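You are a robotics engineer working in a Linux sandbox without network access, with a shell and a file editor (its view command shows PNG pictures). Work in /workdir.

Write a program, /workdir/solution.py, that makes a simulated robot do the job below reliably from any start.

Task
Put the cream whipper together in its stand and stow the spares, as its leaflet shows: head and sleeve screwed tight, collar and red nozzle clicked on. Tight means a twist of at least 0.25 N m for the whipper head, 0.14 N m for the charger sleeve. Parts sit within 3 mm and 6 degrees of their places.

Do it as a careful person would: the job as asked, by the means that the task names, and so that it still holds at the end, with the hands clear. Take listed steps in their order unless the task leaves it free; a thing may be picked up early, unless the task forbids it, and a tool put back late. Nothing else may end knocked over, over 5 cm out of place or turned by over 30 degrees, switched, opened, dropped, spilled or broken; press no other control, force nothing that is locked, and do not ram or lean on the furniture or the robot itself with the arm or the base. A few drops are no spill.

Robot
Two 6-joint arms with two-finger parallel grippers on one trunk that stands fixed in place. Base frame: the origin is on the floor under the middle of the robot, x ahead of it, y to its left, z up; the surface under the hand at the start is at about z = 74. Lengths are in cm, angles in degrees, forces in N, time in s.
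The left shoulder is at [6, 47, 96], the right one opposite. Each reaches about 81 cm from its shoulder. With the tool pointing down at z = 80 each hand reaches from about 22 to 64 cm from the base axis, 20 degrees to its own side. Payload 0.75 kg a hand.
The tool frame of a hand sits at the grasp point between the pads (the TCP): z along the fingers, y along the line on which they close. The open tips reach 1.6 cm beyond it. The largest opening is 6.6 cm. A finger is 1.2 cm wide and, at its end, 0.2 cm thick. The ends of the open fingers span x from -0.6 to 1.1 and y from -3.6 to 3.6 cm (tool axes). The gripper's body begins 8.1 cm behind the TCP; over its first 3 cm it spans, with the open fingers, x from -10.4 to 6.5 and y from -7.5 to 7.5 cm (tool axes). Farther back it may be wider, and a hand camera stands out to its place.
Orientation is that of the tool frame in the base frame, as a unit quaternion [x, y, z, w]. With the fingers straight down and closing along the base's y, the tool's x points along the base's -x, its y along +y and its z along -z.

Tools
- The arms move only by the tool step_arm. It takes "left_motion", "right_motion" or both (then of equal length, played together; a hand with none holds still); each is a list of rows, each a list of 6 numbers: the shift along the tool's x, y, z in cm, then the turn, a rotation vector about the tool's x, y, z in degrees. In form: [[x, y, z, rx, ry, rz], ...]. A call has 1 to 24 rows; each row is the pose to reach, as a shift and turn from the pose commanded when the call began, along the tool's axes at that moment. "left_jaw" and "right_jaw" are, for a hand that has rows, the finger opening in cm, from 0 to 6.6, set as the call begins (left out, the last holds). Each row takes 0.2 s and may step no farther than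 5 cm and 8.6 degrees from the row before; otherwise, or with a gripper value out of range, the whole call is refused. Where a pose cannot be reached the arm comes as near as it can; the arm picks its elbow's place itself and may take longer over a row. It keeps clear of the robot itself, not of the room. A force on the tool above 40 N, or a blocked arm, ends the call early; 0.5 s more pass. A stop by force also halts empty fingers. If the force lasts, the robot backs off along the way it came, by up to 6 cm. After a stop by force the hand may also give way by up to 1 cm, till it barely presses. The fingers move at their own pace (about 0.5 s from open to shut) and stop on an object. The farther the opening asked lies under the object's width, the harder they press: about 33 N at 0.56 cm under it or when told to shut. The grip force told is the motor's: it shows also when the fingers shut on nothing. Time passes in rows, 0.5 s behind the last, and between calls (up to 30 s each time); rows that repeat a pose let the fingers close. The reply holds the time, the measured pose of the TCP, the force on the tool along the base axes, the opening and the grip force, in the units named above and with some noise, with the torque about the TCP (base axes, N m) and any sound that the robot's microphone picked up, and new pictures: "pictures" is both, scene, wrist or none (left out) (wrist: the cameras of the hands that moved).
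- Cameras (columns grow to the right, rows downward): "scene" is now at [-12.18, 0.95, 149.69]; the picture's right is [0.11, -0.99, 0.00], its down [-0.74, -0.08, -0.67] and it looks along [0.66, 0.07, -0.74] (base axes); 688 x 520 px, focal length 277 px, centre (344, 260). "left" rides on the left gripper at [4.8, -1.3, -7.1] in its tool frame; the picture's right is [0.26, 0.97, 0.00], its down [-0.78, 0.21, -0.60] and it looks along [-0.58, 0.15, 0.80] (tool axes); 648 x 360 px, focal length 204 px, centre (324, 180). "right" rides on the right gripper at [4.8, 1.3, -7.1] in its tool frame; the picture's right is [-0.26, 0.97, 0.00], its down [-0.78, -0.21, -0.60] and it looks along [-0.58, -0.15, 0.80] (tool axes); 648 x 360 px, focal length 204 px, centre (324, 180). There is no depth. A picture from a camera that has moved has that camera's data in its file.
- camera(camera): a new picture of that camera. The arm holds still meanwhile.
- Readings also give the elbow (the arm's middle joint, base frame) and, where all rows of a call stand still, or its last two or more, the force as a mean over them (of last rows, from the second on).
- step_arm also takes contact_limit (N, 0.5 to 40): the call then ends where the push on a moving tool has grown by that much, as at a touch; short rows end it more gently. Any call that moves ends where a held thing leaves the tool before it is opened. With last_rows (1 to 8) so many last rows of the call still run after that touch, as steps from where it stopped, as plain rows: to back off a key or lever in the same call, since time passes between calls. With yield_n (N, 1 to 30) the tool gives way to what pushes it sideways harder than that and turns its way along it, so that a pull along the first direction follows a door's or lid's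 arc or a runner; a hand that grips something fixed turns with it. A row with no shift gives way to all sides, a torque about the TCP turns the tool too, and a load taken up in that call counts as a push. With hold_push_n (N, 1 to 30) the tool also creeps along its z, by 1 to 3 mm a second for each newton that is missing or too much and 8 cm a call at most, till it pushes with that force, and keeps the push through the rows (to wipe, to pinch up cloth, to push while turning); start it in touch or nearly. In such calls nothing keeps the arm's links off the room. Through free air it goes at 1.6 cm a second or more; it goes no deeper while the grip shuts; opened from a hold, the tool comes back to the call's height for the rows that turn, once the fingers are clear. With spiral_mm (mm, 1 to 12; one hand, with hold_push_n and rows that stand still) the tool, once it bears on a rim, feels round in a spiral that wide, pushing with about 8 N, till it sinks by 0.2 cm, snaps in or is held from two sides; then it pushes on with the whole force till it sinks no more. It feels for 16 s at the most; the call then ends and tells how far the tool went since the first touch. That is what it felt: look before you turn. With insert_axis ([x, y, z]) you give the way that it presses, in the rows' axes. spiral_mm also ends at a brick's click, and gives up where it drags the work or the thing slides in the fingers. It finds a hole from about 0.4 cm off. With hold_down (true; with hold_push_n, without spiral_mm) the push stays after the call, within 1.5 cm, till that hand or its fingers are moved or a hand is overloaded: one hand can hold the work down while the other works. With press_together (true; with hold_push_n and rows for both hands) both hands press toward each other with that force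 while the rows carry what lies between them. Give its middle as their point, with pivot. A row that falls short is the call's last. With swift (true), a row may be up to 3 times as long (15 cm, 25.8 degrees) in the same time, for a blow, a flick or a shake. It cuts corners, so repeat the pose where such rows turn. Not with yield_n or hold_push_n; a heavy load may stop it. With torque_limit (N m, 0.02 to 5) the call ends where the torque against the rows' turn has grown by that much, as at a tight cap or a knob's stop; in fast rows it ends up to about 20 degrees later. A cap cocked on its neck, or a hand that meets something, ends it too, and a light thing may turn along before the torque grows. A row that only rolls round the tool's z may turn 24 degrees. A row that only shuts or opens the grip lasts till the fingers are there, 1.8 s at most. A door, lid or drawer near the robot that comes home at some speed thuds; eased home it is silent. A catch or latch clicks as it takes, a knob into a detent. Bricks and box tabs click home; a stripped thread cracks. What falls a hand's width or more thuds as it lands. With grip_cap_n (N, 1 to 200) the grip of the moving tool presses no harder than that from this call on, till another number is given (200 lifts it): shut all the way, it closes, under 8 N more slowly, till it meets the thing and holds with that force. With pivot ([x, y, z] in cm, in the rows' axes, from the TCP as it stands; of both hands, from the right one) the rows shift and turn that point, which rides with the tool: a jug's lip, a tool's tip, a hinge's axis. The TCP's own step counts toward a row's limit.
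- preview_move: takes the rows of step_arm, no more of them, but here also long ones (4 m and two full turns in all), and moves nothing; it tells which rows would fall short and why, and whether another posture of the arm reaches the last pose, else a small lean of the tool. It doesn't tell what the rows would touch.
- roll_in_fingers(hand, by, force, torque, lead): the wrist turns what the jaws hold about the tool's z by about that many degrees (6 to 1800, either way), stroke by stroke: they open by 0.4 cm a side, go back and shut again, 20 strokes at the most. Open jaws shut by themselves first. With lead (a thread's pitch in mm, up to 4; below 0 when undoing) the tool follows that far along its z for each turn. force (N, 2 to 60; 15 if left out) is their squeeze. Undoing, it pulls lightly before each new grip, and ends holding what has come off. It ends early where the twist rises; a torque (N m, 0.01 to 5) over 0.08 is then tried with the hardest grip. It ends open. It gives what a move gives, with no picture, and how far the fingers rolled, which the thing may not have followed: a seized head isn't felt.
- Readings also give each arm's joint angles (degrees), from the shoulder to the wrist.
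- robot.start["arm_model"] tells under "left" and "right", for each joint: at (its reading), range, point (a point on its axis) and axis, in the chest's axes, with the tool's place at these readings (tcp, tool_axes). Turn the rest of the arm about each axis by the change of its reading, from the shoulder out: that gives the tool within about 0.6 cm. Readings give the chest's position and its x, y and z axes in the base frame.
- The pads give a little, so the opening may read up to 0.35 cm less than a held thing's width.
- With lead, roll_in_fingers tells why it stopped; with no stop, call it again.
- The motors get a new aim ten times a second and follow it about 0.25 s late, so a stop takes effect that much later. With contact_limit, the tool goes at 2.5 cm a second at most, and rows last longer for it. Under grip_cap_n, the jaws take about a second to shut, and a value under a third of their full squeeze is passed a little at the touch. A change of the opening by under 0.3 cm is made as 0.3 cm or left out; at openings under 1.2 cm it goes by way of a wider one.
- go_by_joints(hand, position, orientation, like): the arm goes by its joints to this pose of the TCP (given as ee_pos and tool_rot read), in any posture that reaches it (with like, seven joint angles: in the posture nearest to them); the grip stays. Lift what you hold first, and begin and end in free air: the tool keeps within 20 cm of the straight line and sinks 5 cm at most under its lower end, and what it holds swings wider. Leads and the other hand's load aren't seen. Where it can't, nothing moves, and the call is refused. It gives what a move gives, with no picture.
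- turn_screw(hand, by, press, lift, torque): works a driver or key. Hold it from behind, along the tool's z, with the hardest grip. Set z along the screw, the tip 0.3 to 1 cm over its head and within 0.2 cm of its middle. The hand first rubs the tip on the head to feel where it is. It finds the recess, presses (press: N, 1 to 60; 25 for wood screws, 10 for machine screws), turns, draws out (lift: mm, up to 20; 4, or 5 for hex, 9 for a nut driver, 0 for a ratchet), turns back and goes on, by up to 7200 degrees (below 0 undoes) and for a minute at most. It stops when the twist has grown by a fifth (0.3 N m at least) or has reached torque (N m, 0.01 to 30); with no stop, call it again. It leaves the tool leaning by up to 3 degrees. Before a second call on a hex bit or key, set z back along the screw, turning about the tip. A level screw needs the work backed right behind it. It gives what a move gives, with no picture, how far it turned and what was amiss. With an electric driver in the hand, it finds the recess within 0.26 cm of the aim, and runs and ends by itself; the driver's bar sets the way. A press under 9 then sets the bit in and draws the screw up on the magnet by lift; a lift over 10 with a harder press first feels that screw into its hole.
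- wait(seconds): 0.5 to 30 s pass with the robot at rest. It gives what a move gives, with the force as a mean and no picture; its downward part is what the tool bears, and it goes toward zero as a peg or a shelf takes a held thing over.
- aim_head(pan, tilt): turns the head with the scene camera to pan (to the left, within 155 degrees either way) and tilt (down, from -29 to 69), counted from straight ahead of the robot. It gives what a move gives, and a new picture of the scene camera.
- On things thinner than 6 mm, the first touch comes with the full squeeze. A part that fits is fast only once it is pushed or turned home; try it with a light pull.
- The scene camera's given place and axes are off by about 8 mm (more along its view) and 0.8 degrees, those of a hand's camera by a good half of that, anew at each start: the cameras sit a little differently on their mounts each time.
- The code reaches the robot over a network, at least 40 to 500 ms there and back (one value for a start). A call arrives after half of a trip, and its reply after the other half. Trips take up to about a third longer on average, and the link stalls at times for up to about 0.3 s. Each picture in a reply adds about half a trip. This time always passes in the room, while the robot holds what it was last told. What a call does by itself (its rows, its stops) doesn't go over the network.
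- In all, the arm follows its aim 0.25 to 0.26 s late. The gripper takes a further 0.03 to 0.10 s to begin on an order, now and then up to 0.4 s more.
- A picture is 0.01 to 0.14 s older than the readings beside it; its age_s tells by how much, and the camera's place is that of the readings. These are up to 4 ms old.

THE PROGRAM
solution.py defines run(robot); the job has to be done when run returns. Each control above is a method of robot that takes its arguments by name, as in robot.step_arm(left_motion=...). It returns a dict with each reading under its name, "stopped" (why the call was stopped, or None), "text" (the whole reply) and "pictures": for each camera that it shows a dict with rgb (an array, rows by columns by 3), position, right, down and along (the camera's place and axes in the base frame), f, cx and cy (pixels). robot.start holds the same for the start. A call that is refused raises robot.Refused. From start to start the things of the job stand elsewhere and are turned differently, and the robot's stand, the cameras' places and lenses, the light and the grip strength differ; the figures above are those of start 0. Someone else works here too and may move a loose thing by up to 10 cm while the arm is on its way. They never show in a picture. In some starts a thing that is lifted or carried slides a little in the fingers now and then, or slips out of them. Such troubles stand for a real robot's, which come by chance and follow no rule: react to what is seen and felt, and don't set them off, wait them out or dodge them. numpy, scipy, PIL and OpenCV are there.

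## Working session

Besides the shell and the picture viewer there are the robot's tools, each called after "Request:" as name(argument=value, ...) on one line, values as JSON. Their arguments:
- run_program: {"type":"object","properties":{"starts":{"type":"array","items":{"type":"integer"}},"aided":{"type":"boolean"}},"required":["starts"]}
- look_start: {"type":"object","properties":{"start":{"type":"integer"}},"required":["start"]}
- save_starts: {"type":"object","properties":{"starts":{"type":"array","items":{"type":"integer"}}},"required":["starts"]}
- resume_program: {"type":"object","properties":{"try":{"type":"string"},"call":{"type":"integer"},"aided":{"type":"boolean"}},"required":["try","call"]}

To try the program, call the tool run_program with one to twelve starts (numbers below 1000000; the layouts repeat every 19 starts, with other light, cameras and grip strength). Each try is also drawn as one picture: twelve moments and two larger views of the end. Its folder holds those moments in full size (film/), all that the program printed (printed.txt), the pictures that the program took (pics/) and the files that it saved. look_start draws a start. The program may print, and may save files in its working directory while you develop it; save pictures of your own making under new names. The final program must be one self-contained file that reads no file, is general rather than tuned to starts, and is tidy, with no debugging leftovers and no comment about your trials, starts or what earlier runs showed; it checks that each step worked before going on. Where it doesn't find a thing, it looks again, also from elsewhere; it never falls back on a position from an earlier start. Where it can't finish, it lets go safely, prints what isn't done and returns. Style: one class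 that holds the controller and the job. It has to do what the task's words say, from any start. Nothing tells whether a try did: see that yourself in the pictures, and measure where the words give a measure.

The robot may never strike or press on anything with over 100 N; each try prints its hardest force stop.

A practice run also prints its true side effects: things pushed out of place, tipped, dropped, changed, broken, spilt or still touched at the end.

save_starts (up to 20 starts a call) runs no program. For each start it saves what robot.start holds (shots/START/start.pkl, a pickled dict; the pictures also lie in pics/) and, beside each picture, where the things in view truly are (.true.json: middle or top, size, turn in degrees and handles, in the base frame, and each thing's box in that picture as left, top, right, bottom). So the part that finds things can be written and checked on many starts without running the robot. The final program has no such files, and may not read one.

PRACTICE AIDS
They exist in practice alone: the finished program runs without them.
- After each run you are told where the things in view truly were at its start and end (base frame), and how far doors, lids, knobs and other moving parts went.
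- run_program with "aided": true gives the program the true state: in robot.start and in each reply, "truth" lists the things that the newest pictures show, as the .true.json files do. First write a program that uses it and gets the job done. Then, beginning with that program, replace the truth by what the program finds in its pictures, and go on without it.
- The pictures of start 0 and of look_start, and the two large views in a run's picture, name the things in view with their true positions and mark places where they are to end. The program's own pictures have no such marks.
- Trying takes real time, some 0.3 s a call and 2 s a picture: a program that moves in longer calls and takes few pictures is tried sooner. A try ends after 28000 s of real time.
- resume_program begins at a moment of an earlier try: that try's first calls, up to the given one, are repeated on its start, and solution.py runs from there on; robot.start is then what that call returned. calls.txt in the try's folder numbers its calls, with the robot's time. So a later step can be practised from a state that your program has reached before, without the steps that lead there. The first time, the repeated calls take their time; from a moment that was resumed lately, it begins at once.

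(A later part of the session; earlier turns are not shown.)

```bash
cd /workdir && ls dev dev/src && wc -l dev/src/* dev/*.py && cat dev/build.sh dev/ed.py
```

```text
dev:
__pycache__
ba0.py
base0.py
build.sh
cal
cal_1.pkl
choose_survey.py
close_1.pkl
close_1b.pkl
close_1c.pkl
dbg.py
dims.py
ed.py
finger.py
fit0.py
kin0.py
lab.py
layouts.py
lib0.py
model2.py
model3.py
mont.py
plot.py
prof.py
replay.py
sagfit.py
sagfit2.py
sn.py
src
state_a.pkl
state_b.pkl
state_c0.pkl
state_c1.pkl
state_c2.pkl
state_c3.pkl
state_d0.pkl
state_d1.pkl
state_d2.pkl
state_d3.pkl
state_d4.pkl
state_d5.pkl
state_d6.pkl
state_e.pkl
state_f.pkl
state_g.pkl
state_h.pkl
state_i.pkl
sv
truecal.py
util.py
whip.py

dev/src:
00_head.py
05_geom.py
07_shapes.py
08_parts.py
10_arm.py
20_plan.py
30_calib.py
40_vision.py
45_find.py
50_hands.py
    54 dev/src/00_head.py
    85 dev/src/05_geom.py
    41 dev/src/07_shapes.py
    24 dev/src/08_parts.py
   189 dev/src/10_arm.py
   121 dev/src/20_plan.py
   192 dev/src/30_calib.py
   116 dev/src/40_vision.py
    71 dev/src/45_find.py
    23 dev/src/50_hands.py
    72 dev/ba0.py
    30 dev/base0.py
    55 dev/choose_survey.py
    18 dev/dbg.py
    33 dev/dims.py
    13 dev/ed.py
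    44 dev/finger.py
    26 dev/fit0.py
    24 dev/kin0.py
   164 dev/lab.py
    26 dev/layouts.py
    54 dev/lib0.py
    22 dev/model2.py
    19 dev/model3.py
    16 dev/mont.py
    25 dev/plot.py
    31 dev/prof.py
    19 dev/replay.py
    31 dev/sagfit.py
    13 dev/sagfit2.py
     4 dev/sn.py
    33 dev/truecal.py
     8 dev/util.py
   916 dev/whip.py
  2612 total
#!/bin/sh
cd /workdir/dev; cat src/*.py > whip.py
import glob,subprocess
def sub(old,new,count=1):
    hits=[f for f in glob.glob('/workdir/dev/src/*.py') if old in open(f).read()]
    assert len(hits)==1,(len(hits),old)
    s=open(hits[0]).read();assert count==0 or s.count(old)==count,(s.count(old),old)
    open(hits[0],'w').write(s.replace(old,new));subprocess.run('/workdir/dev/build.sh')
def method(name,new):
    import re
    pat=re.compile(r'(    @staticmethod\n)?    def '+name+r'\(.*?(?=\n    (?:def |@|# ---)|\n\ndef |\Z)',re.S)
    hits=[f for f in glob.glob('/workdir/dev/src/*.py') if re.search(r'^    def '+name+r'\(',open(f).read(),re.M)]
    assert len(hits)==1,(hits,name)
    s=open(hits[0]).read();m=[m for m in pat.finditer(s) if s[m.start()-1]=='\n'][0]
    open(hits[0],'w').write(s[:m.start()]+new.strip('\n')+'\n'+s[m.end():] if new else s[:m.start()-1]+s[m.end():]);subprocess.run('/workdir/dev/build.sh')
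```

```bash
cd /workdir && cat dev/src/00_head.py dev/src/05_geom.py dev/src/07_shapes.py dev/src/08_parts.py
```

```text
"""Puts a cream whipper together in its stand and stows the spares, with two soft arms.

Lengths are in cm, angles in degrees, forces in N.  A pose is a pair (position, rotation matrix).
A part's own frame has its origin in the middle of its foot and its z along its axis.
"""
from itertools import product
from types import SimpleNamespace as Record

import cv2
import numpy as np
from scipy.spatial.transform import Rotation

X, Y, Z = np.eye(3)
DOWN = np.diag([-1.0, 1.0, -1.0])
NUDGES = np.vstack([np.zeros(6), np.eye(6)])
TABLE = 74.0
FAINT = 0.012

# ---------------------------------------------------------------- the robot
UPPER_ARM = np.array([5.955, 0.0, 30.0])
FOREARM = 30.0
HAND = 19.975
JOINT_LOW = np.array([-100, -95, 20, -168, 12, -170.0])
JOINT_HIGH = np.array([125, 66, 165, 168, 121, 170.0])
ERROR_SPREAD = [1.5, 0.4, 0.4, 4, 4, 4, 0.02, 0.02, 0.02, 0.12, 0.12, 0.12, 0.4, 0.4, 0.3, 0.25, 0.25, 0.01]
STIFFNESS = np.array([43, 265, 227, 78, 37, 10.4])
JOINT_SCATTER = np.array([0.06, 0.03, 0.07, 0, 0, 0.03])
DEAD_BAND = np.array([0.29, 0.66, 0.36, 0.13, 0.09, 0.37])
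MOUNTS = {"left": ([4.842, -1.303, -7.035], [-31.19, -24.02, 72.40]),
          "right": ([4.825, 1.377, -7.204], [-25.72, -33.39, 100.83])}
# Straight pieces of a finger's outline: both ends (y counts from the jaw), the bright side, samples.
FINGER_EDGES = [([-0.238, 0.024, 1.2], [-2.415, 0.630, -4.8], 1, 14),
                ([0.7, -0.005, 1.487], [0.1, -0.005, 1.487], 1, 4),
                ([1.7, 2.085, -2.8], [0.892, 0.326, 1.2], 1, 12),
                ([1.0, 0.717, -5.662], [1.5, 0.717, -5.662], -1, 5),
                ([1.737, 0.666, -5.15], [1.116, 0.600, -4.5], -1, 5)]
# Convex pieces of a finger by their corners: z, distance from the jaw, half width.
FINGER_PIECES = [[(1.49, 0, 0.49), (1.49, 0.2, 0.49), (-5, 0.65, 2.84), (-4.4, 2.8, 1.68)],
                 [(z, out, half) for z, half in ((-4.1, 1.6), (-4.9, 2.4), (-5.5, 2.65), (-6.4, 2.3))
                  for out in (0.6, 3.2)] + [(-8.1, 0.8, 1.7), (-8.1, 3.4, 1.7)]]
WIDE = 6.6
PAD_X = 0.33
# Balls that cover the gripper's body in the tool frame: x, y, z, radius.
BODY_BALLS = ([(x, y, -9.5, 1.7) for x in (-1.7, 2.3) for y in (-6.3, -3.8, -1.3, 1.3, 3.8, 6.3)]
              + [(5.1, y, -7.6, 1.7) for y in (-1.3, 1.3)]
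              + [(x, y, z, 2.3) for x, z in ((-7.2, -11.6), (-9.7, -11.2), (-4.8, -14)) for y in (-1, 1)]
              + [(0, 0, z, 3.4) for z in (-12.5, -16, -20)])
PARKED = np.array([0.0, -35, 115, 0, 90, 0])
SURVEY = {"left": [[48, -20, 134, -46, 50, -68], [2, -24, 132, 6, 74, -82], [-14, -4, 116, 26, 76, -98],
                   [70, 44, 46, -42, 88, -116], [50, 48, 34, 18, 102, 52], [-10, -8, 116, 40, 42, 126],
                   [72, -6, 118, -22, 60, 88]],
          "right": [[30, 32, 62, 44, 82, 58], [-4, 4, 110, 28, 38, 140], [80, 34, 64, -44, 80, 104],
                    [62, -26, 134, -34, 72, -22], [34, -14, 134, -36, 20, -128], [64, 44, 38, -24, 90, -114],
                    [20, 28, 68, 8, 90, -70]]}


def turn(vector):
    """The rotation matrix of a rotation vector, or of many."""
    return Rotation.from_rotvec(np.array(vector, float), degrees=True).as_matrix()


def turn_of(matrix):
    """The rotation vector of a rotation matrix, or of many."""
    return Rotation.from_matrix(matrix).as_rotvec(degrees=True)


def about(axis, angle):
    """Rotation matrices about one unit axis by any array of angles."""
    angle = np.radians(angle)[..., None, None]
    cross = np.array([[0, -axis[2], axis[1]], [axis[2], 0, -axis[0]], [-axis[1], axis[0], 0]])
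    return np.eye(3) + np.sin(angle) * cross + (1 - np.cos(angle)) * (cross @ cross)


def norm(vectors):
    return np.sqrt(np.sum(np.square(vectors), axis=-1))


def unit(vectors):
    return vectors / np.maximum(norm(vectors), 1e-9)[..., None]


def angle_between(a, b):
    return np.degrees(np.arccos(np.clip(np.sum(unit(a) * unit(b), axis=-1), -1, 1)))


def heading(vector):
    return np.degrees(np.arctan2(vector[..., 1], vector[..., 0]))


def swing(a, b):
    """The least rotation that takes direction a to direction b."""
    axis = np.cross(a, b)
    if norm(axis) < 1e-6:
        axis = np.cross(a, X if abs(a[0]) < 0.8 else Y)
    return turn(unit(axis) * angle_between(a, b))


def compose(a, b):
    """Pose b, given in the frame of pose a, in the frame that a is given in."""
    return a[0] + (a[1] @ np.asarray(b[0], float)[..., None])[..., 0], a[1] @ b[1]


def inverse(pose):
    back = np.swapaxes(pose[1], -1, -2)
    return -(back @ pose[0][..., None])[..., 0], back


def disc(radius, step):
    """Level shifts on a grid, up to a radius."""
    ticks = np.arange(-int(radius / step), int(radius / step) + 1) * step
    shifts = np.array(list(product(ticks, ticks, [0.0])))
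    return shifts[norm(shifts) <= radius]


def project(view, points):
    """Pixels of points in a picture; what lies behind the camera lands far outside."""
    local = (points - view.pose[0]) @ view.pose[1]
    return local[..., :2] / np.maximum(local[..., 2:], 1e-3) * view.f + view.centre


def rays(view, pixels):
    flat = (pixels - view.centre) / view.f
    return unit(np.concatenate([flat, np.ones_like(flat[..., :1])], -1) @ view.pose[1].T)


def sample(image, pixels):
    """An image's values between its pixels, for any array of places."""
    flat = np.clip(pixels.reshape(-1, 2), -9, 9999).astype(np.float32)
    padded = np.concatenate([flat, np.zeros((256 - len(flat) % 256, 2), np.float32)])
    values = cv2.remap(image, padded.reshape(-1, 256, 2), None, cv2.INTER_LINEAR,
                       borderMode=cv2.BORDER_REPLICATE)
    return values.reshape(len(padded), -1)[:len(flat)].reshape(pixels.shape[:-1] + image.shape[2:])


def peak(curves, index):
    """The place of each curve's peak near the given index, finer than its samples."""
    index = np.clip(index, 1, curves.shape[1] - 2)
    before, at, after = (curves[np.arange(len(curves)), index + k] for k in (-1, 0, 1))
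    return index + np.clip(0.5 * (before - after) / np.minimum(before - 2 * at + after, -1e-9), -1, 1)


def lathe(*outline, bore=0.0, mouths="", at=(0, 0)):
    """A turned piece: its outline by (z, radius) from the foot up, and the ends at which a bore opens."""
    z, r = np.array([(outline[0][0], 0), *outline, (outline[-1][0], 0)], float).T
    return Record(z=z, r=r, bore=bore, mouths=mouths, at=np.array([*at, 0.0]),
                  top=np.array([*at, z[-1]]), bound=np.hypot(r.max(), np.ptp(z) / 2))


def shape_of(*pieces, plate=None, extra=(), weight=0.0):
    """A shape of turned pieces, maybe on a plate (half length, half width, height), with its edges worked out.

    rims are points on fixed edges: place, tangent, and the normals of both faces.  flanks are
    rings (axis point, radius, outward and upward part of the normal) that an outline may touch."""
    rims, flanks, solids = [], [], list(extra)
    for piece in pieces:
        z, r = piece.z, piece.r
        normals = unit(np.column_stack([np.diff(z), -np.diff(r)]))
        rings = [(z[k], r[k], normals[k - 1], normals[k]) for k in range(1, len(z) - 1)]
        rings += [(z[end], piece.bore, normals[end], (-1, 0))
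                  for end, mouth in ((0, "foot"), (-1, "top")) if mouth in piece.mouths]
        spacing = 0.1 + 0.07 * piece.bound
        for height, radius, *faces in rings:
            for out in about(Z, np.linspace(0, 360, int(6.3 * radius / spacing) + 4, endpoint=False)) @ X:
                rims.append([piece.at + radius * out + height * Z, np.cross(Z, out),
                             *(face[0] * out + face[1] * Z for face in faces)])
        for k in np.flatnonzero(np.diff(z) > 0):
            count = int((z[k + 1] - z[k]) / spacing + 0.7)
            flanks += [(*piece.at[:2], z[k] + share * (z[k + 1] - z[k]), r[k] + share * (r[k + 1] - r[k]), *normals[k])
                       for share in (np.arange(count) + 0.5) / count]
            solids.append((*piece.at[:2], z[k], z[k + 1], 0, 0, max(r[k:k + 2])))
    if plate:
        solids.append((0, 0, 0, plate[2], *plate[:2], 0))
        for out, height in product((X, Y, -X, -Y), (0, plate[2])):
            along = np.cross(Z, out)
            rims += [[(out + share * along) * plate + height * Z, along, out, Z if height else -Z]
                     for share in np.linspace(-0.9, 0.9, int(3 * abs(along @ plate)))]
    height = max(solid[3] for solid in solids)
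    span = max(np.hypot(abs(x) + half_x, abs(y) + half_y) + radius for x, y, _, _, half_x, half_y, radius in solids)
    return Record(pieces=pieces, rims=np.array(rims), flanks=np.array(flanks), solids=solids, height=height,
                  span=span, bound=np.hypot(span, height / 2), weight=weight)


ATTITUDES = np.array([swing(Z, unit(lean + Z)) @ about(Z, roll) @ DOWN
                      for lean in disc(1.3, 0.3) for roll in np.arange(0, 360, 20)])

# ---------------------------------------------------------------- the things
CUP = lathe((1.4, 3.45), (3.4, 3.45), bore=3.17, mouths="top", at=(-6.5, 0))
TUBES = [lathe((1.4, 1.27), (4.6, 1.27), bore=1.05, mouths="top", at=(x, 2.6)) for x in (1.07, 5.07, 9.07)]
PEGS = [lathe((1.4, 0.39), (2.25, 0.39), at=(x, -2.6)) for x in (2.55, 7.57)]
INLET = lathe((2.4, 1.2), (5.2, 1.2), bore=1.0, mouths="top", at=(1.47, 0))
OUTLET = lathe((2.4, 0.69), (3.4, 0.69), bore=0.39, mouths="top", at=(-1.75, 0))
STAND = shape_of(CUP, *TUBES, *PEGS, plate=(11.2, 5.2, 1.35))
FLASK = shape_of(lathe((0, 2.7), (0.12, 2.92), (0.35, 3), (9.1, 3), (9.8, 2.52), (11.5, 2.52), bore=2.23, mouths="top"),
                 weight=3.0)
SEAL = shape_of(lathe((0, 2.0), (0.8, 2.1), (0.8, 2.5), (1.1, 2.5), bore=1.68, mouths="top foot"))
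HEAD = shape_of(lathe((0, 3), (2.4, 3)), INLET, OUTLET, extra=[(0, 3.7, 0, 2.8, 0, 0.75, 0.4)])
PIN = shape_of(lathe((0, 0.25), (0.88, 0.25), (0.88, 0.6), (1.7, 0.6)))
COLLAR = shape_of(lathe((0, 1.05), (2.03, 1.05), (2.03, 0.45), (2.65, 0.45), (2.8, 0.33), bore=0.8, mouths="foot"))
NOZZLE = shape_of(lathe((0, 0.84), (1.15, 0.84), (2.2, 0.5), (2.57, 0.5), bore=0.6, mouths="foot"))
CHARGER = shape_of(lathe((0, 0.43), (0.7, 0.43), (1.6, 0.9), (5.8, 0.9), (6.3, 0.56), (6.5, 0.15)))
SLEEVE = shape_of(lathe((0, 1.55), (5.78, 1.55), (6, 1.3), bore=1.32, mouths="foot"))
BLOCK = shape_of(*[lathe((1, 1.38), (4, 1.38), bore=1.08, mouths="top", at=(x, 0)) for x in (-8, -4, 0, 4)],
                 lathe((1, 0.7), (2, 0.7), at=(8.45, 0)), plate=(11, 2.5, 1))
DECK = shape_of(extra=[(0, 0, 3, 10.2, 18.3, 62, 0), (6, 47, 10, 20, 0, 0, 9), (6, -47, 10, 20, 0, 0, 9)])
```

```bash
cd /workdir && cat dev/src/10_arm.py dev/src/20_plan.py
```

```text
class Whipper:
    """The controller of both arms and the job that they do."""

    def __init__(self, robot):
        self.robot = robot
        self.reply = robot.start
        self.arms = []
        for name, side in (("left", -1), ("right", 1)):
            arm = Record(name=name, side=side, shoulder=np.array([6.0, -47.0 * side, 96.0]),
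                         errors=np.zeros(18), mount=np.zeros(6), push=np.zeros(6), point=np.zeros(3),
                         jaw=WIDE, held=None, grip=None)
            self.read(arm)
            arm.aim = self.forward(arm, arm.q + self.lead(arm, arm.q))
            self.arms.append(arm)
        self.head_mount = np.zeros(6)
        self.things = [Record(kind="deck", shape=DECK, pose=(TABLE * Z, np.eye(3)))]
        self.sounds = []
        self.chance = np.random.default_rng(0)

    # ------------------------------------------------------------ kinematics
    @staticmethod
    def chain(arm, q):
        """Elbow, wrist, tool position and tool rotation, seen from the shoulder, for joint angles (..., 6)."""
        q = np.moveaxis(np.asarray(q, float), -1, 0)
        waist = about(Z, arm.side * q[0])
        elbow = waist @ about(Y, q[1]) @ UPPER_ARM
        forearm = waist @ about(Y, q[1] + q[2])
        wrist = elbow + FOREARM * forearm[..., 2]
        tool = forearm @ about(Z, arm.side * q[3]) @ about(Y, q[4]) @ about(Z, arm.side * q[5])
        return elbow, wrist, wrist + HAND * tool[..., 2], tool

    def forward(self, arm, q):
        """Where the robot takes its tool to be at these joint readings."""
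        place, rotation = self.chain(arm, q)[2:]
        return arm.shoulder + place, rotation

    @staticmethod
    def footing(arm, errors):
        """Where an arm truly stands.  Its errors are those of six joints, the camera's mount and the footing."""
        return arm.shoulder + errors[..., 12:15], turn(errors[..., 15:])

    def tool(self, arm, q=None, errors=None):
        """Where the tool truly is at these joint readings."""
        errors = arm.errors if errors is None else errors
        return compose(self.footing(arm, errors), self.chain(arm, (arm.q if q is None else q) + errors[..., :6])[2:])

    def joints_for(self, arm, pose):
        """The joint readings that truly put the tool at a pose, or at many."""
        pose = compose(inverse(self.footing(arm, arm.errors)), pose)
        wrist = pose[0] - HAND * pose[1][..., 2]
        upper = norm(UPPER_ARM)
        span = np.clip(norm(wrist), 1.0, upper + FOREARM - 1e-6)
        slope = np.degrees(np.arctan2(norm(wrist[..., :2]), wrist[..., 2]))
        first = slope - np.degrees(np.arccos((upper ** 2 + span ** 2 - FOREARM ** 2) / (2 * upper * span)))
        second = slope + np.degrees(np.arccos((FOREARM ** 2 + span ** 2 - upper ** 2) / (2 * FOREARM * span)))
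        first = first - angle_between(UPPER_ARM, Z)
        rest = np.swapaxes(about(Z, heading(wrist)) @ about(Y, second), -1, -2) @ pose[1]
        return np.stack([arm.side * heading(wrist), first, second - first, arm.side * heading(rest[..., 2]),
                         angle_between(rest[..., 2], Z), arm.side * heading(rest[..., 2, :] * [-1, 1, 1])],
                        -1) - arm.errors[:6]

    @staticmethod
    def leeway(q):
        """How far joint angles lie inside the range in which the arm works well."""
        return np.minimum(q - JOINT_LOW, JOINT_HIGH - q).min(-1)

    # ------------------------------------------------------------ moving
    def read(self, arm):
        """Takes the joint angles from the last reply, sharpened by the finer reading of the tool's pose."""
        q = np.delete(np.array(self.reply[arm.name + "_joint angles"], float), 2)
        place, rotation = self.forward(arm, q + 0.1 * NUDGES)
        told = Rotation.from_quat(self.reply[arm.name + "_tool_rot"]).as_matrix()
        miss = np.hstack([5 * (place - self.reply[arm.name + "_ee_pos"]), 0.5 * turn_of(rotation @ told.T)])
        slope = (miss[1:] - miss[0]) / 0.1
        arm.q = q - np.linalg.solve(slope @ slope.T + np.eye(6), slope @ miss[0])
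        arm.opening = self.reply[arm.name + "_opening"]

    def call(self, control, **arguments):
        reply = getattr(self.robot, control)(**arguments)
        if "left_ee_pos" in reply:
            self.reply = reply
            for arm in self.arms:
                self.read(arm)
        self.sounds += [line for line in reply["text"].split("\n") if "sound" in line or "heard" in line]
        return reply

    def lead(self, arm, q, push=np.zeros(6)):
        """How far the soft joints have to be aimed ahead to bear their weight and to push.

        push is a force and a torque (N m) along the base axes, at the arm's point of work."""
        elbow, wrist, place, rotation = self.chain(arm, (q + arm.errors[:6])[..., None, :] + 0.01 * NUDGES)
        push = np.asarray(push)[..., None, :]
        work = (0.06 * elbow[..., 2] + 0.08 * wrist[..., 2] + 0.4 * rotation[..., 2, 2]
                + 0.01 * ((place + rotation @ arm.point) * push[..., :3]).sum(-1))
        if arm.held:
            work += 0.01 * arm.held.shape.weight * place[..., 2]
        turned = 0.5 * np.cross(rotation[..., :1, :, :], rotation, axis=-2).sum(-1)
        work += (turned * push[..., 3:]).sum(-1)
        return np.degrees(np.degrees(work[..., 1:] - work[..., :1]) / 0.01 / STIFFNESS)

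    def play(self, arm, aims, **options):
        """Sends tool poses as rows.  Tells whether they all ran as asked."""
        for first in range(0, len(aims[0]), 24):
            chunk = aims[0][first:first + 24], aims[1][first:first + 24]
            shift, rotation = compose(inverse(arm.aim), chunk)
            rows = np.hstack([shift, turn_of(rotation)]).tolist()
            reply = self.call("step_arm", **{arm.name + "_motion": rows}, **options)
            arm.aim = chunk[0][-1], chunk[1][-1]
            if reply["stopped"] or "short by" in reply["text"]:
                arm.aim, arm.push = self.forward(arm, arm.q + self.lead(arm, arm.q)), np.zeros(6)
                return False
        return True

    def follow(self, arm, path, push=None, **options):
        """Drives the joint readings along a path, leading each joint by its friction's dead band.

        With a push the arm is in touch, and the push grows to that on the way.  Without one it ends in
        free air, where what remains of the error tells what the motors truly aim at.  They take up a new
        aim only after a clear step, so the last rows step within the shoulder's dead band."""
        path = np.atleast_2d(path)
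        pushes = np.linspace(arm.push, np.zeros(6) if push is None else push, len(path) + 1)[1:]
        lean = np.clip(np.diff(np.vstack([arm.q, path]), axis=0) / 0.01, -1, 1)
        aims = path + lean * DEAD_BAND + self.lead(arm, path, pushes)
        if push is None:
            rest = aims[-1] - lean[-1] * DEAD_BAND * [1, 1, 1, 0, 0, 1]
            aims = np.vstack([aims, aims[-1], rest + np.outer([0.35, -0.1], NUDGES[2]) * np.copysign(1, lean[-1, 1])])
        arm.push = pushes[-1]
        ran = self.play(arm, self.forward(arm, aims), **options)
        if ran and push is None:
            miss = np.clip(path[-1] - arm.q, -3, 3)
            arm.aim = self.forward(arm, aims[-1] - miss * np.clip(np.abs(miss), 0.35, 0.6))
        return ran

    def pace(self, arm, path, speed):
        """Rows along a dense joint path: gentle at both ends, and no longer than speed (cm a row) between."""
        place, rotation = self.forward(arm, path)
        turned = norm(turn_of(np.swapaxes(rotation[:-1], 1, 2) @ rotation[1:]))
        effort = np.max([norm(np.diff(place, axis=0)) / speed, turned / min(6.8, 4 * speed),
                         np.abs(np.diff(path, axis=0)).max(1) / 10], axis=0)
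        clock = np.concatenate([[0], np.cumsum(effort + 1e-9)])
        count = int(np.ceil(clock[-1] + min(1.5, clock[-1])))
        steps = np.minimum(1, np.minimum(0.6 * np.arange(1, count + 1), 0.3 * np.arange(count, 0, -1) + 0.05))
        ticks = np.cumsum(steps) / steps.sum() * clock[-1]
        return np.stack([np.interp(ticks, clock, angles) for angles in path.T], 1)

    def line(self, arm, start, end, count=12):
        """Joint readings along the straight way between two tool poses."""
        share = np.linspace(0, 1, count)[:, None]
        return self.joints_for(arm, (start[0] + share * (end[0] - start[0]),
                                     turn(share * turn_of(end[1] @ start[1].T)) @ start[1]))

    def slide(self, arm, pose, speed=1.0, push=None, **options):
        """Moves the tool straight to a pose."""
        path = self.line(arm, self.tool(arm), pose)
        if self.leeway(path[1:]).min() < min(-8, self.leeway(path[0])) or np.abs(np.diff(path, axis=0)).max() > 90:
            raise RuntimeError(f"the {arm.name} arm can't make a straight move")
        goal = self.sparing(arm, path[-1])
        path = np.where(goal == arm.q, goal, path + np.linspace(0, goal - path[-1], len(path)))
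        return self.follow(arm, self.pace(arm, path, speed), push, **options)

    def sparing(self, arm, goal):
        """A posture that brings the point of work to the same place, but spares sticky joints small moves."""
        place, rotation = self.tool(arm, goal + 0.01 * NUDGES)
        place = place + rotation @ arm.point
        slope = np.hstack([(place[1:] - place[0]) * [1, 1, 0.5], 0.07 * turn_of(rotation[1:] @ rotation[0].T)]) / 0.01
        choices = []
        for still in product((False, True), (False, True), (False, True), [False], [False], (False, True)):
            still = np.array(still)
            q = np.where(still, arm.q, goal)
            q[~still] -= np.linalg.lstsq(slope[~still].T, (q - goal) @ slope, rcond=0.01)[0]
            choices.append((np.sum(((q - goal) @ slope) ** 2) + np.sum(JOINT_SCATTER[~still] ** 2), q))
        return min(choices, key=lambda choice: choice[0])[1]

    def settle(self, arm, pose, within=0.04, tries=6):
        """Nudges the tool in free air until it rests at a pose; its height counts less."""
        for _ in range(tries):
            place, rotation = self.tool(arm)
            miss = place - pose[0] + (rotation - pose[1]) @ arm.point
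            if norm(miss * [1, 1, 0.4]) < within and norm(turn_of(rotation @ pose[1].T)) < 1.5:
                break
            self.slide(arm, pose)

    def set_jaw(self, arm, opening, force=200, rows=2):
        """Opens or shuts the fingers while the arm holds still."""
        arm.jaw = float(np.clip(opening, 0, WIDE))
        still = np.tile(arm.aim[0], (rows, 1)), np.tile(arm.aim[1], (rows, 1, 1))
        self.play(arm, still, grip_cap_n=force, **{arm.name + "_jaw": arm.jaw})

    # ------------------------------------------------------------ keeping clear
    @staticmethod
    def hand_balls(opening):
        """Balls over the fingers and the gripper's body, in the tool frame."""
        balls = []
        for depth in (0, 0.5, 1.1, 1.8, 2.6, 3.5, 4.5, 5.5, 6.6, 8.0):
            wedge = min(depth, 6.8)
            for out, half in ((0.1 * wedge, 0.5 + 0.34 * wedge), (0.2 + 0.44 * wedge, 0.5 + 0.24 * wedge)):
                across = (-half, 0, half) if depth < 3 else np.linspace(-half, half, 4)
                balls += [(0.33 + x, side * (opening / 2 + out), 1.52 - depth, 0.03 * depth)
                          for x in across for side in (-1, 1)]
        return np.array(balls + BODY_BALLS)

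    def load_balls(self, thing, grip):
        """Balls over a held thing, in the tool frame."""
        shape = thing.shape
        heights = np.linspace(0, shape.height, 2 + int(shape.height / 1.5))
        rim = about(Z, np.arange(0, 360, 45)) @ X * shape.span
        points = (rim[:, None] + np.outer(heights, Z)).reshape(-1, 3)
        return np.column_stack([grip[0] + points @ grip[1].T, np.zeros(len(points))])

    def arm_balls(self, arm, q, on_tool):
        """Centres (postures, balls, 3) and radii of the balls over a whole arm."""
        elbow, wrist, place, rotation = self.chain(arm, np.atleast_2d(q) + arm.errors[:6])
        foot = self.footing(arm, arm.errors)
        share = np.linspace(0, 0.88, 7)[:, None]
        centres = np.concatenate([place[:, None] + on_tool[:, :3] @ np.swapaxes(rotation, 1, 2),
                                  elbow[:, None] + share * (wrist - elbow)[:, None]], 1)
        return foot[0] + centres @ foot[1].T, np.concatenate([on_tool[:, 3], np.full(len(share), 3.8)])

    @staticmethod
    def distance_to(thing, points):
        """How far points lie outside the solids of a thing."""
        local = (points - thing.pose[0]) @ thing.pose[1]
        least = np.full(points.shape[:-1], 99.0)
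        for x, y, low, high, half_x, half_y, radius in thing.shape.solids:
            over_x, over_y = np.abs(local[..., 0] - x) - half_x, np.abs(local[..., 1] - y) - half_y
            aside = (np.hypot(np.maximum(over_x, 0), np.maximum(over_y, 0))
                     + np.minimum(np.maximum(over_x, over_y), 0) - radius)
            above = np.maximum(low - local[..., 2], local[..., 2] - high)
            least = np.minimum(least, np.hypot(np.maximum(aside, 0), np.maximum(above, 0))
                               + np.minimum(np.maximum(aside, above), 0))
        return least

    def clearance(self, arm, q, opening=None, ignore=(), load=None, floor=TABLE, other=None):
        """The least gap (up to 5 cm) between an arm and all else, for each posture.

        load is a held thing with its grip; other is a posture and an opening of the other arm."""
        on_tool = self.hand_balls(arm.opening if opening is None else opening)
        if load:
            on_tool = np.vstack([on_tool, self.load_balls(*load)])
        centres, radii = self.arm_balls(arm, q, on_tool)
        gaps = np.minimum(centres[..., 2] - floor - radii, 5.0)
        for thing in self.things:
            if any(thing is exempt for exempt in (*ignore, *(each.held for each in self.arms))):
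                continue
            near = norm(centres - self.middle(thing)) < thing.shape.bound + radii + 5
            if near.any():
                gaps[near] = np.minimum(gaps[near], self.distance_to(thing, centres[near])
                                        - np.broadcast_to(radii, near.shape)[near])
        partner = self.partner(arm)
        posture, width = other or (partner.q, partner.opening)
        fingers = [(0.3, side * (width / 2 + 0.3 * depth), 1.5 - depth, 0.7 + 0.4 * depth)
                   for side in (-1, 1) for depth in (0.6, 2, 4, 6.5)]
        theirs, their_radii = self.arm_balls(partner, posture, np.array(fingers + BODY_BALLS))
        for centre, radius in zip(theirs[0], their_radii):
            near = norm(centres[:, 0] - centre) < 32
            gaps[near] = np.minimum(gaps[near], norm(centres[near] - centre) - radii - radius - 0.5)
        return gaps.min(1)

    def partner(self, arm):
        return self.arms[arm.side < 0]

    @staticmethod
    def middle(thing):
        return thing.pose[0] + thing.pose[1][:, 2] * thing.shape.height / 2

    def route(self, arm, goal, margin=2.5):
        """A joint path to a posture that keeps a margin, or near its ends at least the room it has there."""
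        load = (arm.held, arm.grip) if arm.held else None
        ends = np.array([arm.q, goal])
        room = self.clearance(arm, ends, load=load) - 0.25

        def leg(a, b):
            path = np.linspace(a, b, 2 + int((np.abs(b - a) / [1.5, 1.5, 2, 4, 4, 8]).max()))
            away = (np.abs(path[:, None] - ends) * [1, 1, 1, 0.3, 0.3, 0.1]).max(2)
            needed = np.minimum(margin, (room + 0.12 * away).min(1))
            for stride in (5, 1):
                if (self.clearance(arm, path[::stride], load=load) < needed[::stride]).any():
                    return None
            return path

        def raised(q, rise, back):
            return np.clip(q + [0, -back, back - rise, 0, rise, 0], JOINT_LOW + 1, JOINT_HIGH - 1)

        detours = [[]] + [[raised(ends.mean(0), rise, rise / 2)] for rise in (8, 16, 26)]
        detours += [[raised(arm.q, rise, back), raised(goal, rise, back)]
                    for rise, back in ((8, 8), (16, 14), (26, 24), (20, 40), (40, 40))]
        detours += [[raised(q, *self.chance.uniform([0, -5], 45)) + self.chance.normal(size=6) * [8, 0, 0, 0, 0, 0]
                     for q in ends] for _ in range(60)]
        for stops in detours:
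            stops, legs = [arm.q, *stops, goal], []
            while len(legs) < len(stops) - 1 and (not legs or legs[-1] is not None):
                legs.append(leg(stops[len(legs)], stops[len(legs) + 1]))
            if legs[-1] is not None:
                return np.vstack(legs)
        raise RuntimeError(f"no free way for the {arm.name} arm")

    def travel(self, arm, goal, **options):
        """Takes an arm through free air to a posture."""
        goal = np.asarray(goal, float)
        for speed in (3.5, 2.0, 1.2):
            if self.follow(arm, self.pace(arm, self.route(arm, goal), speed), **options):
                if np.abs(arm.q - goal).max() < 4:
                    return
        raise RuntimeError(f"the {arm.name} arm is held up on its way")

    def park(self, arm):
        if np.abs(arm.q - PARKED).max() > 5:
            self.travel(arm, PARKED)
```

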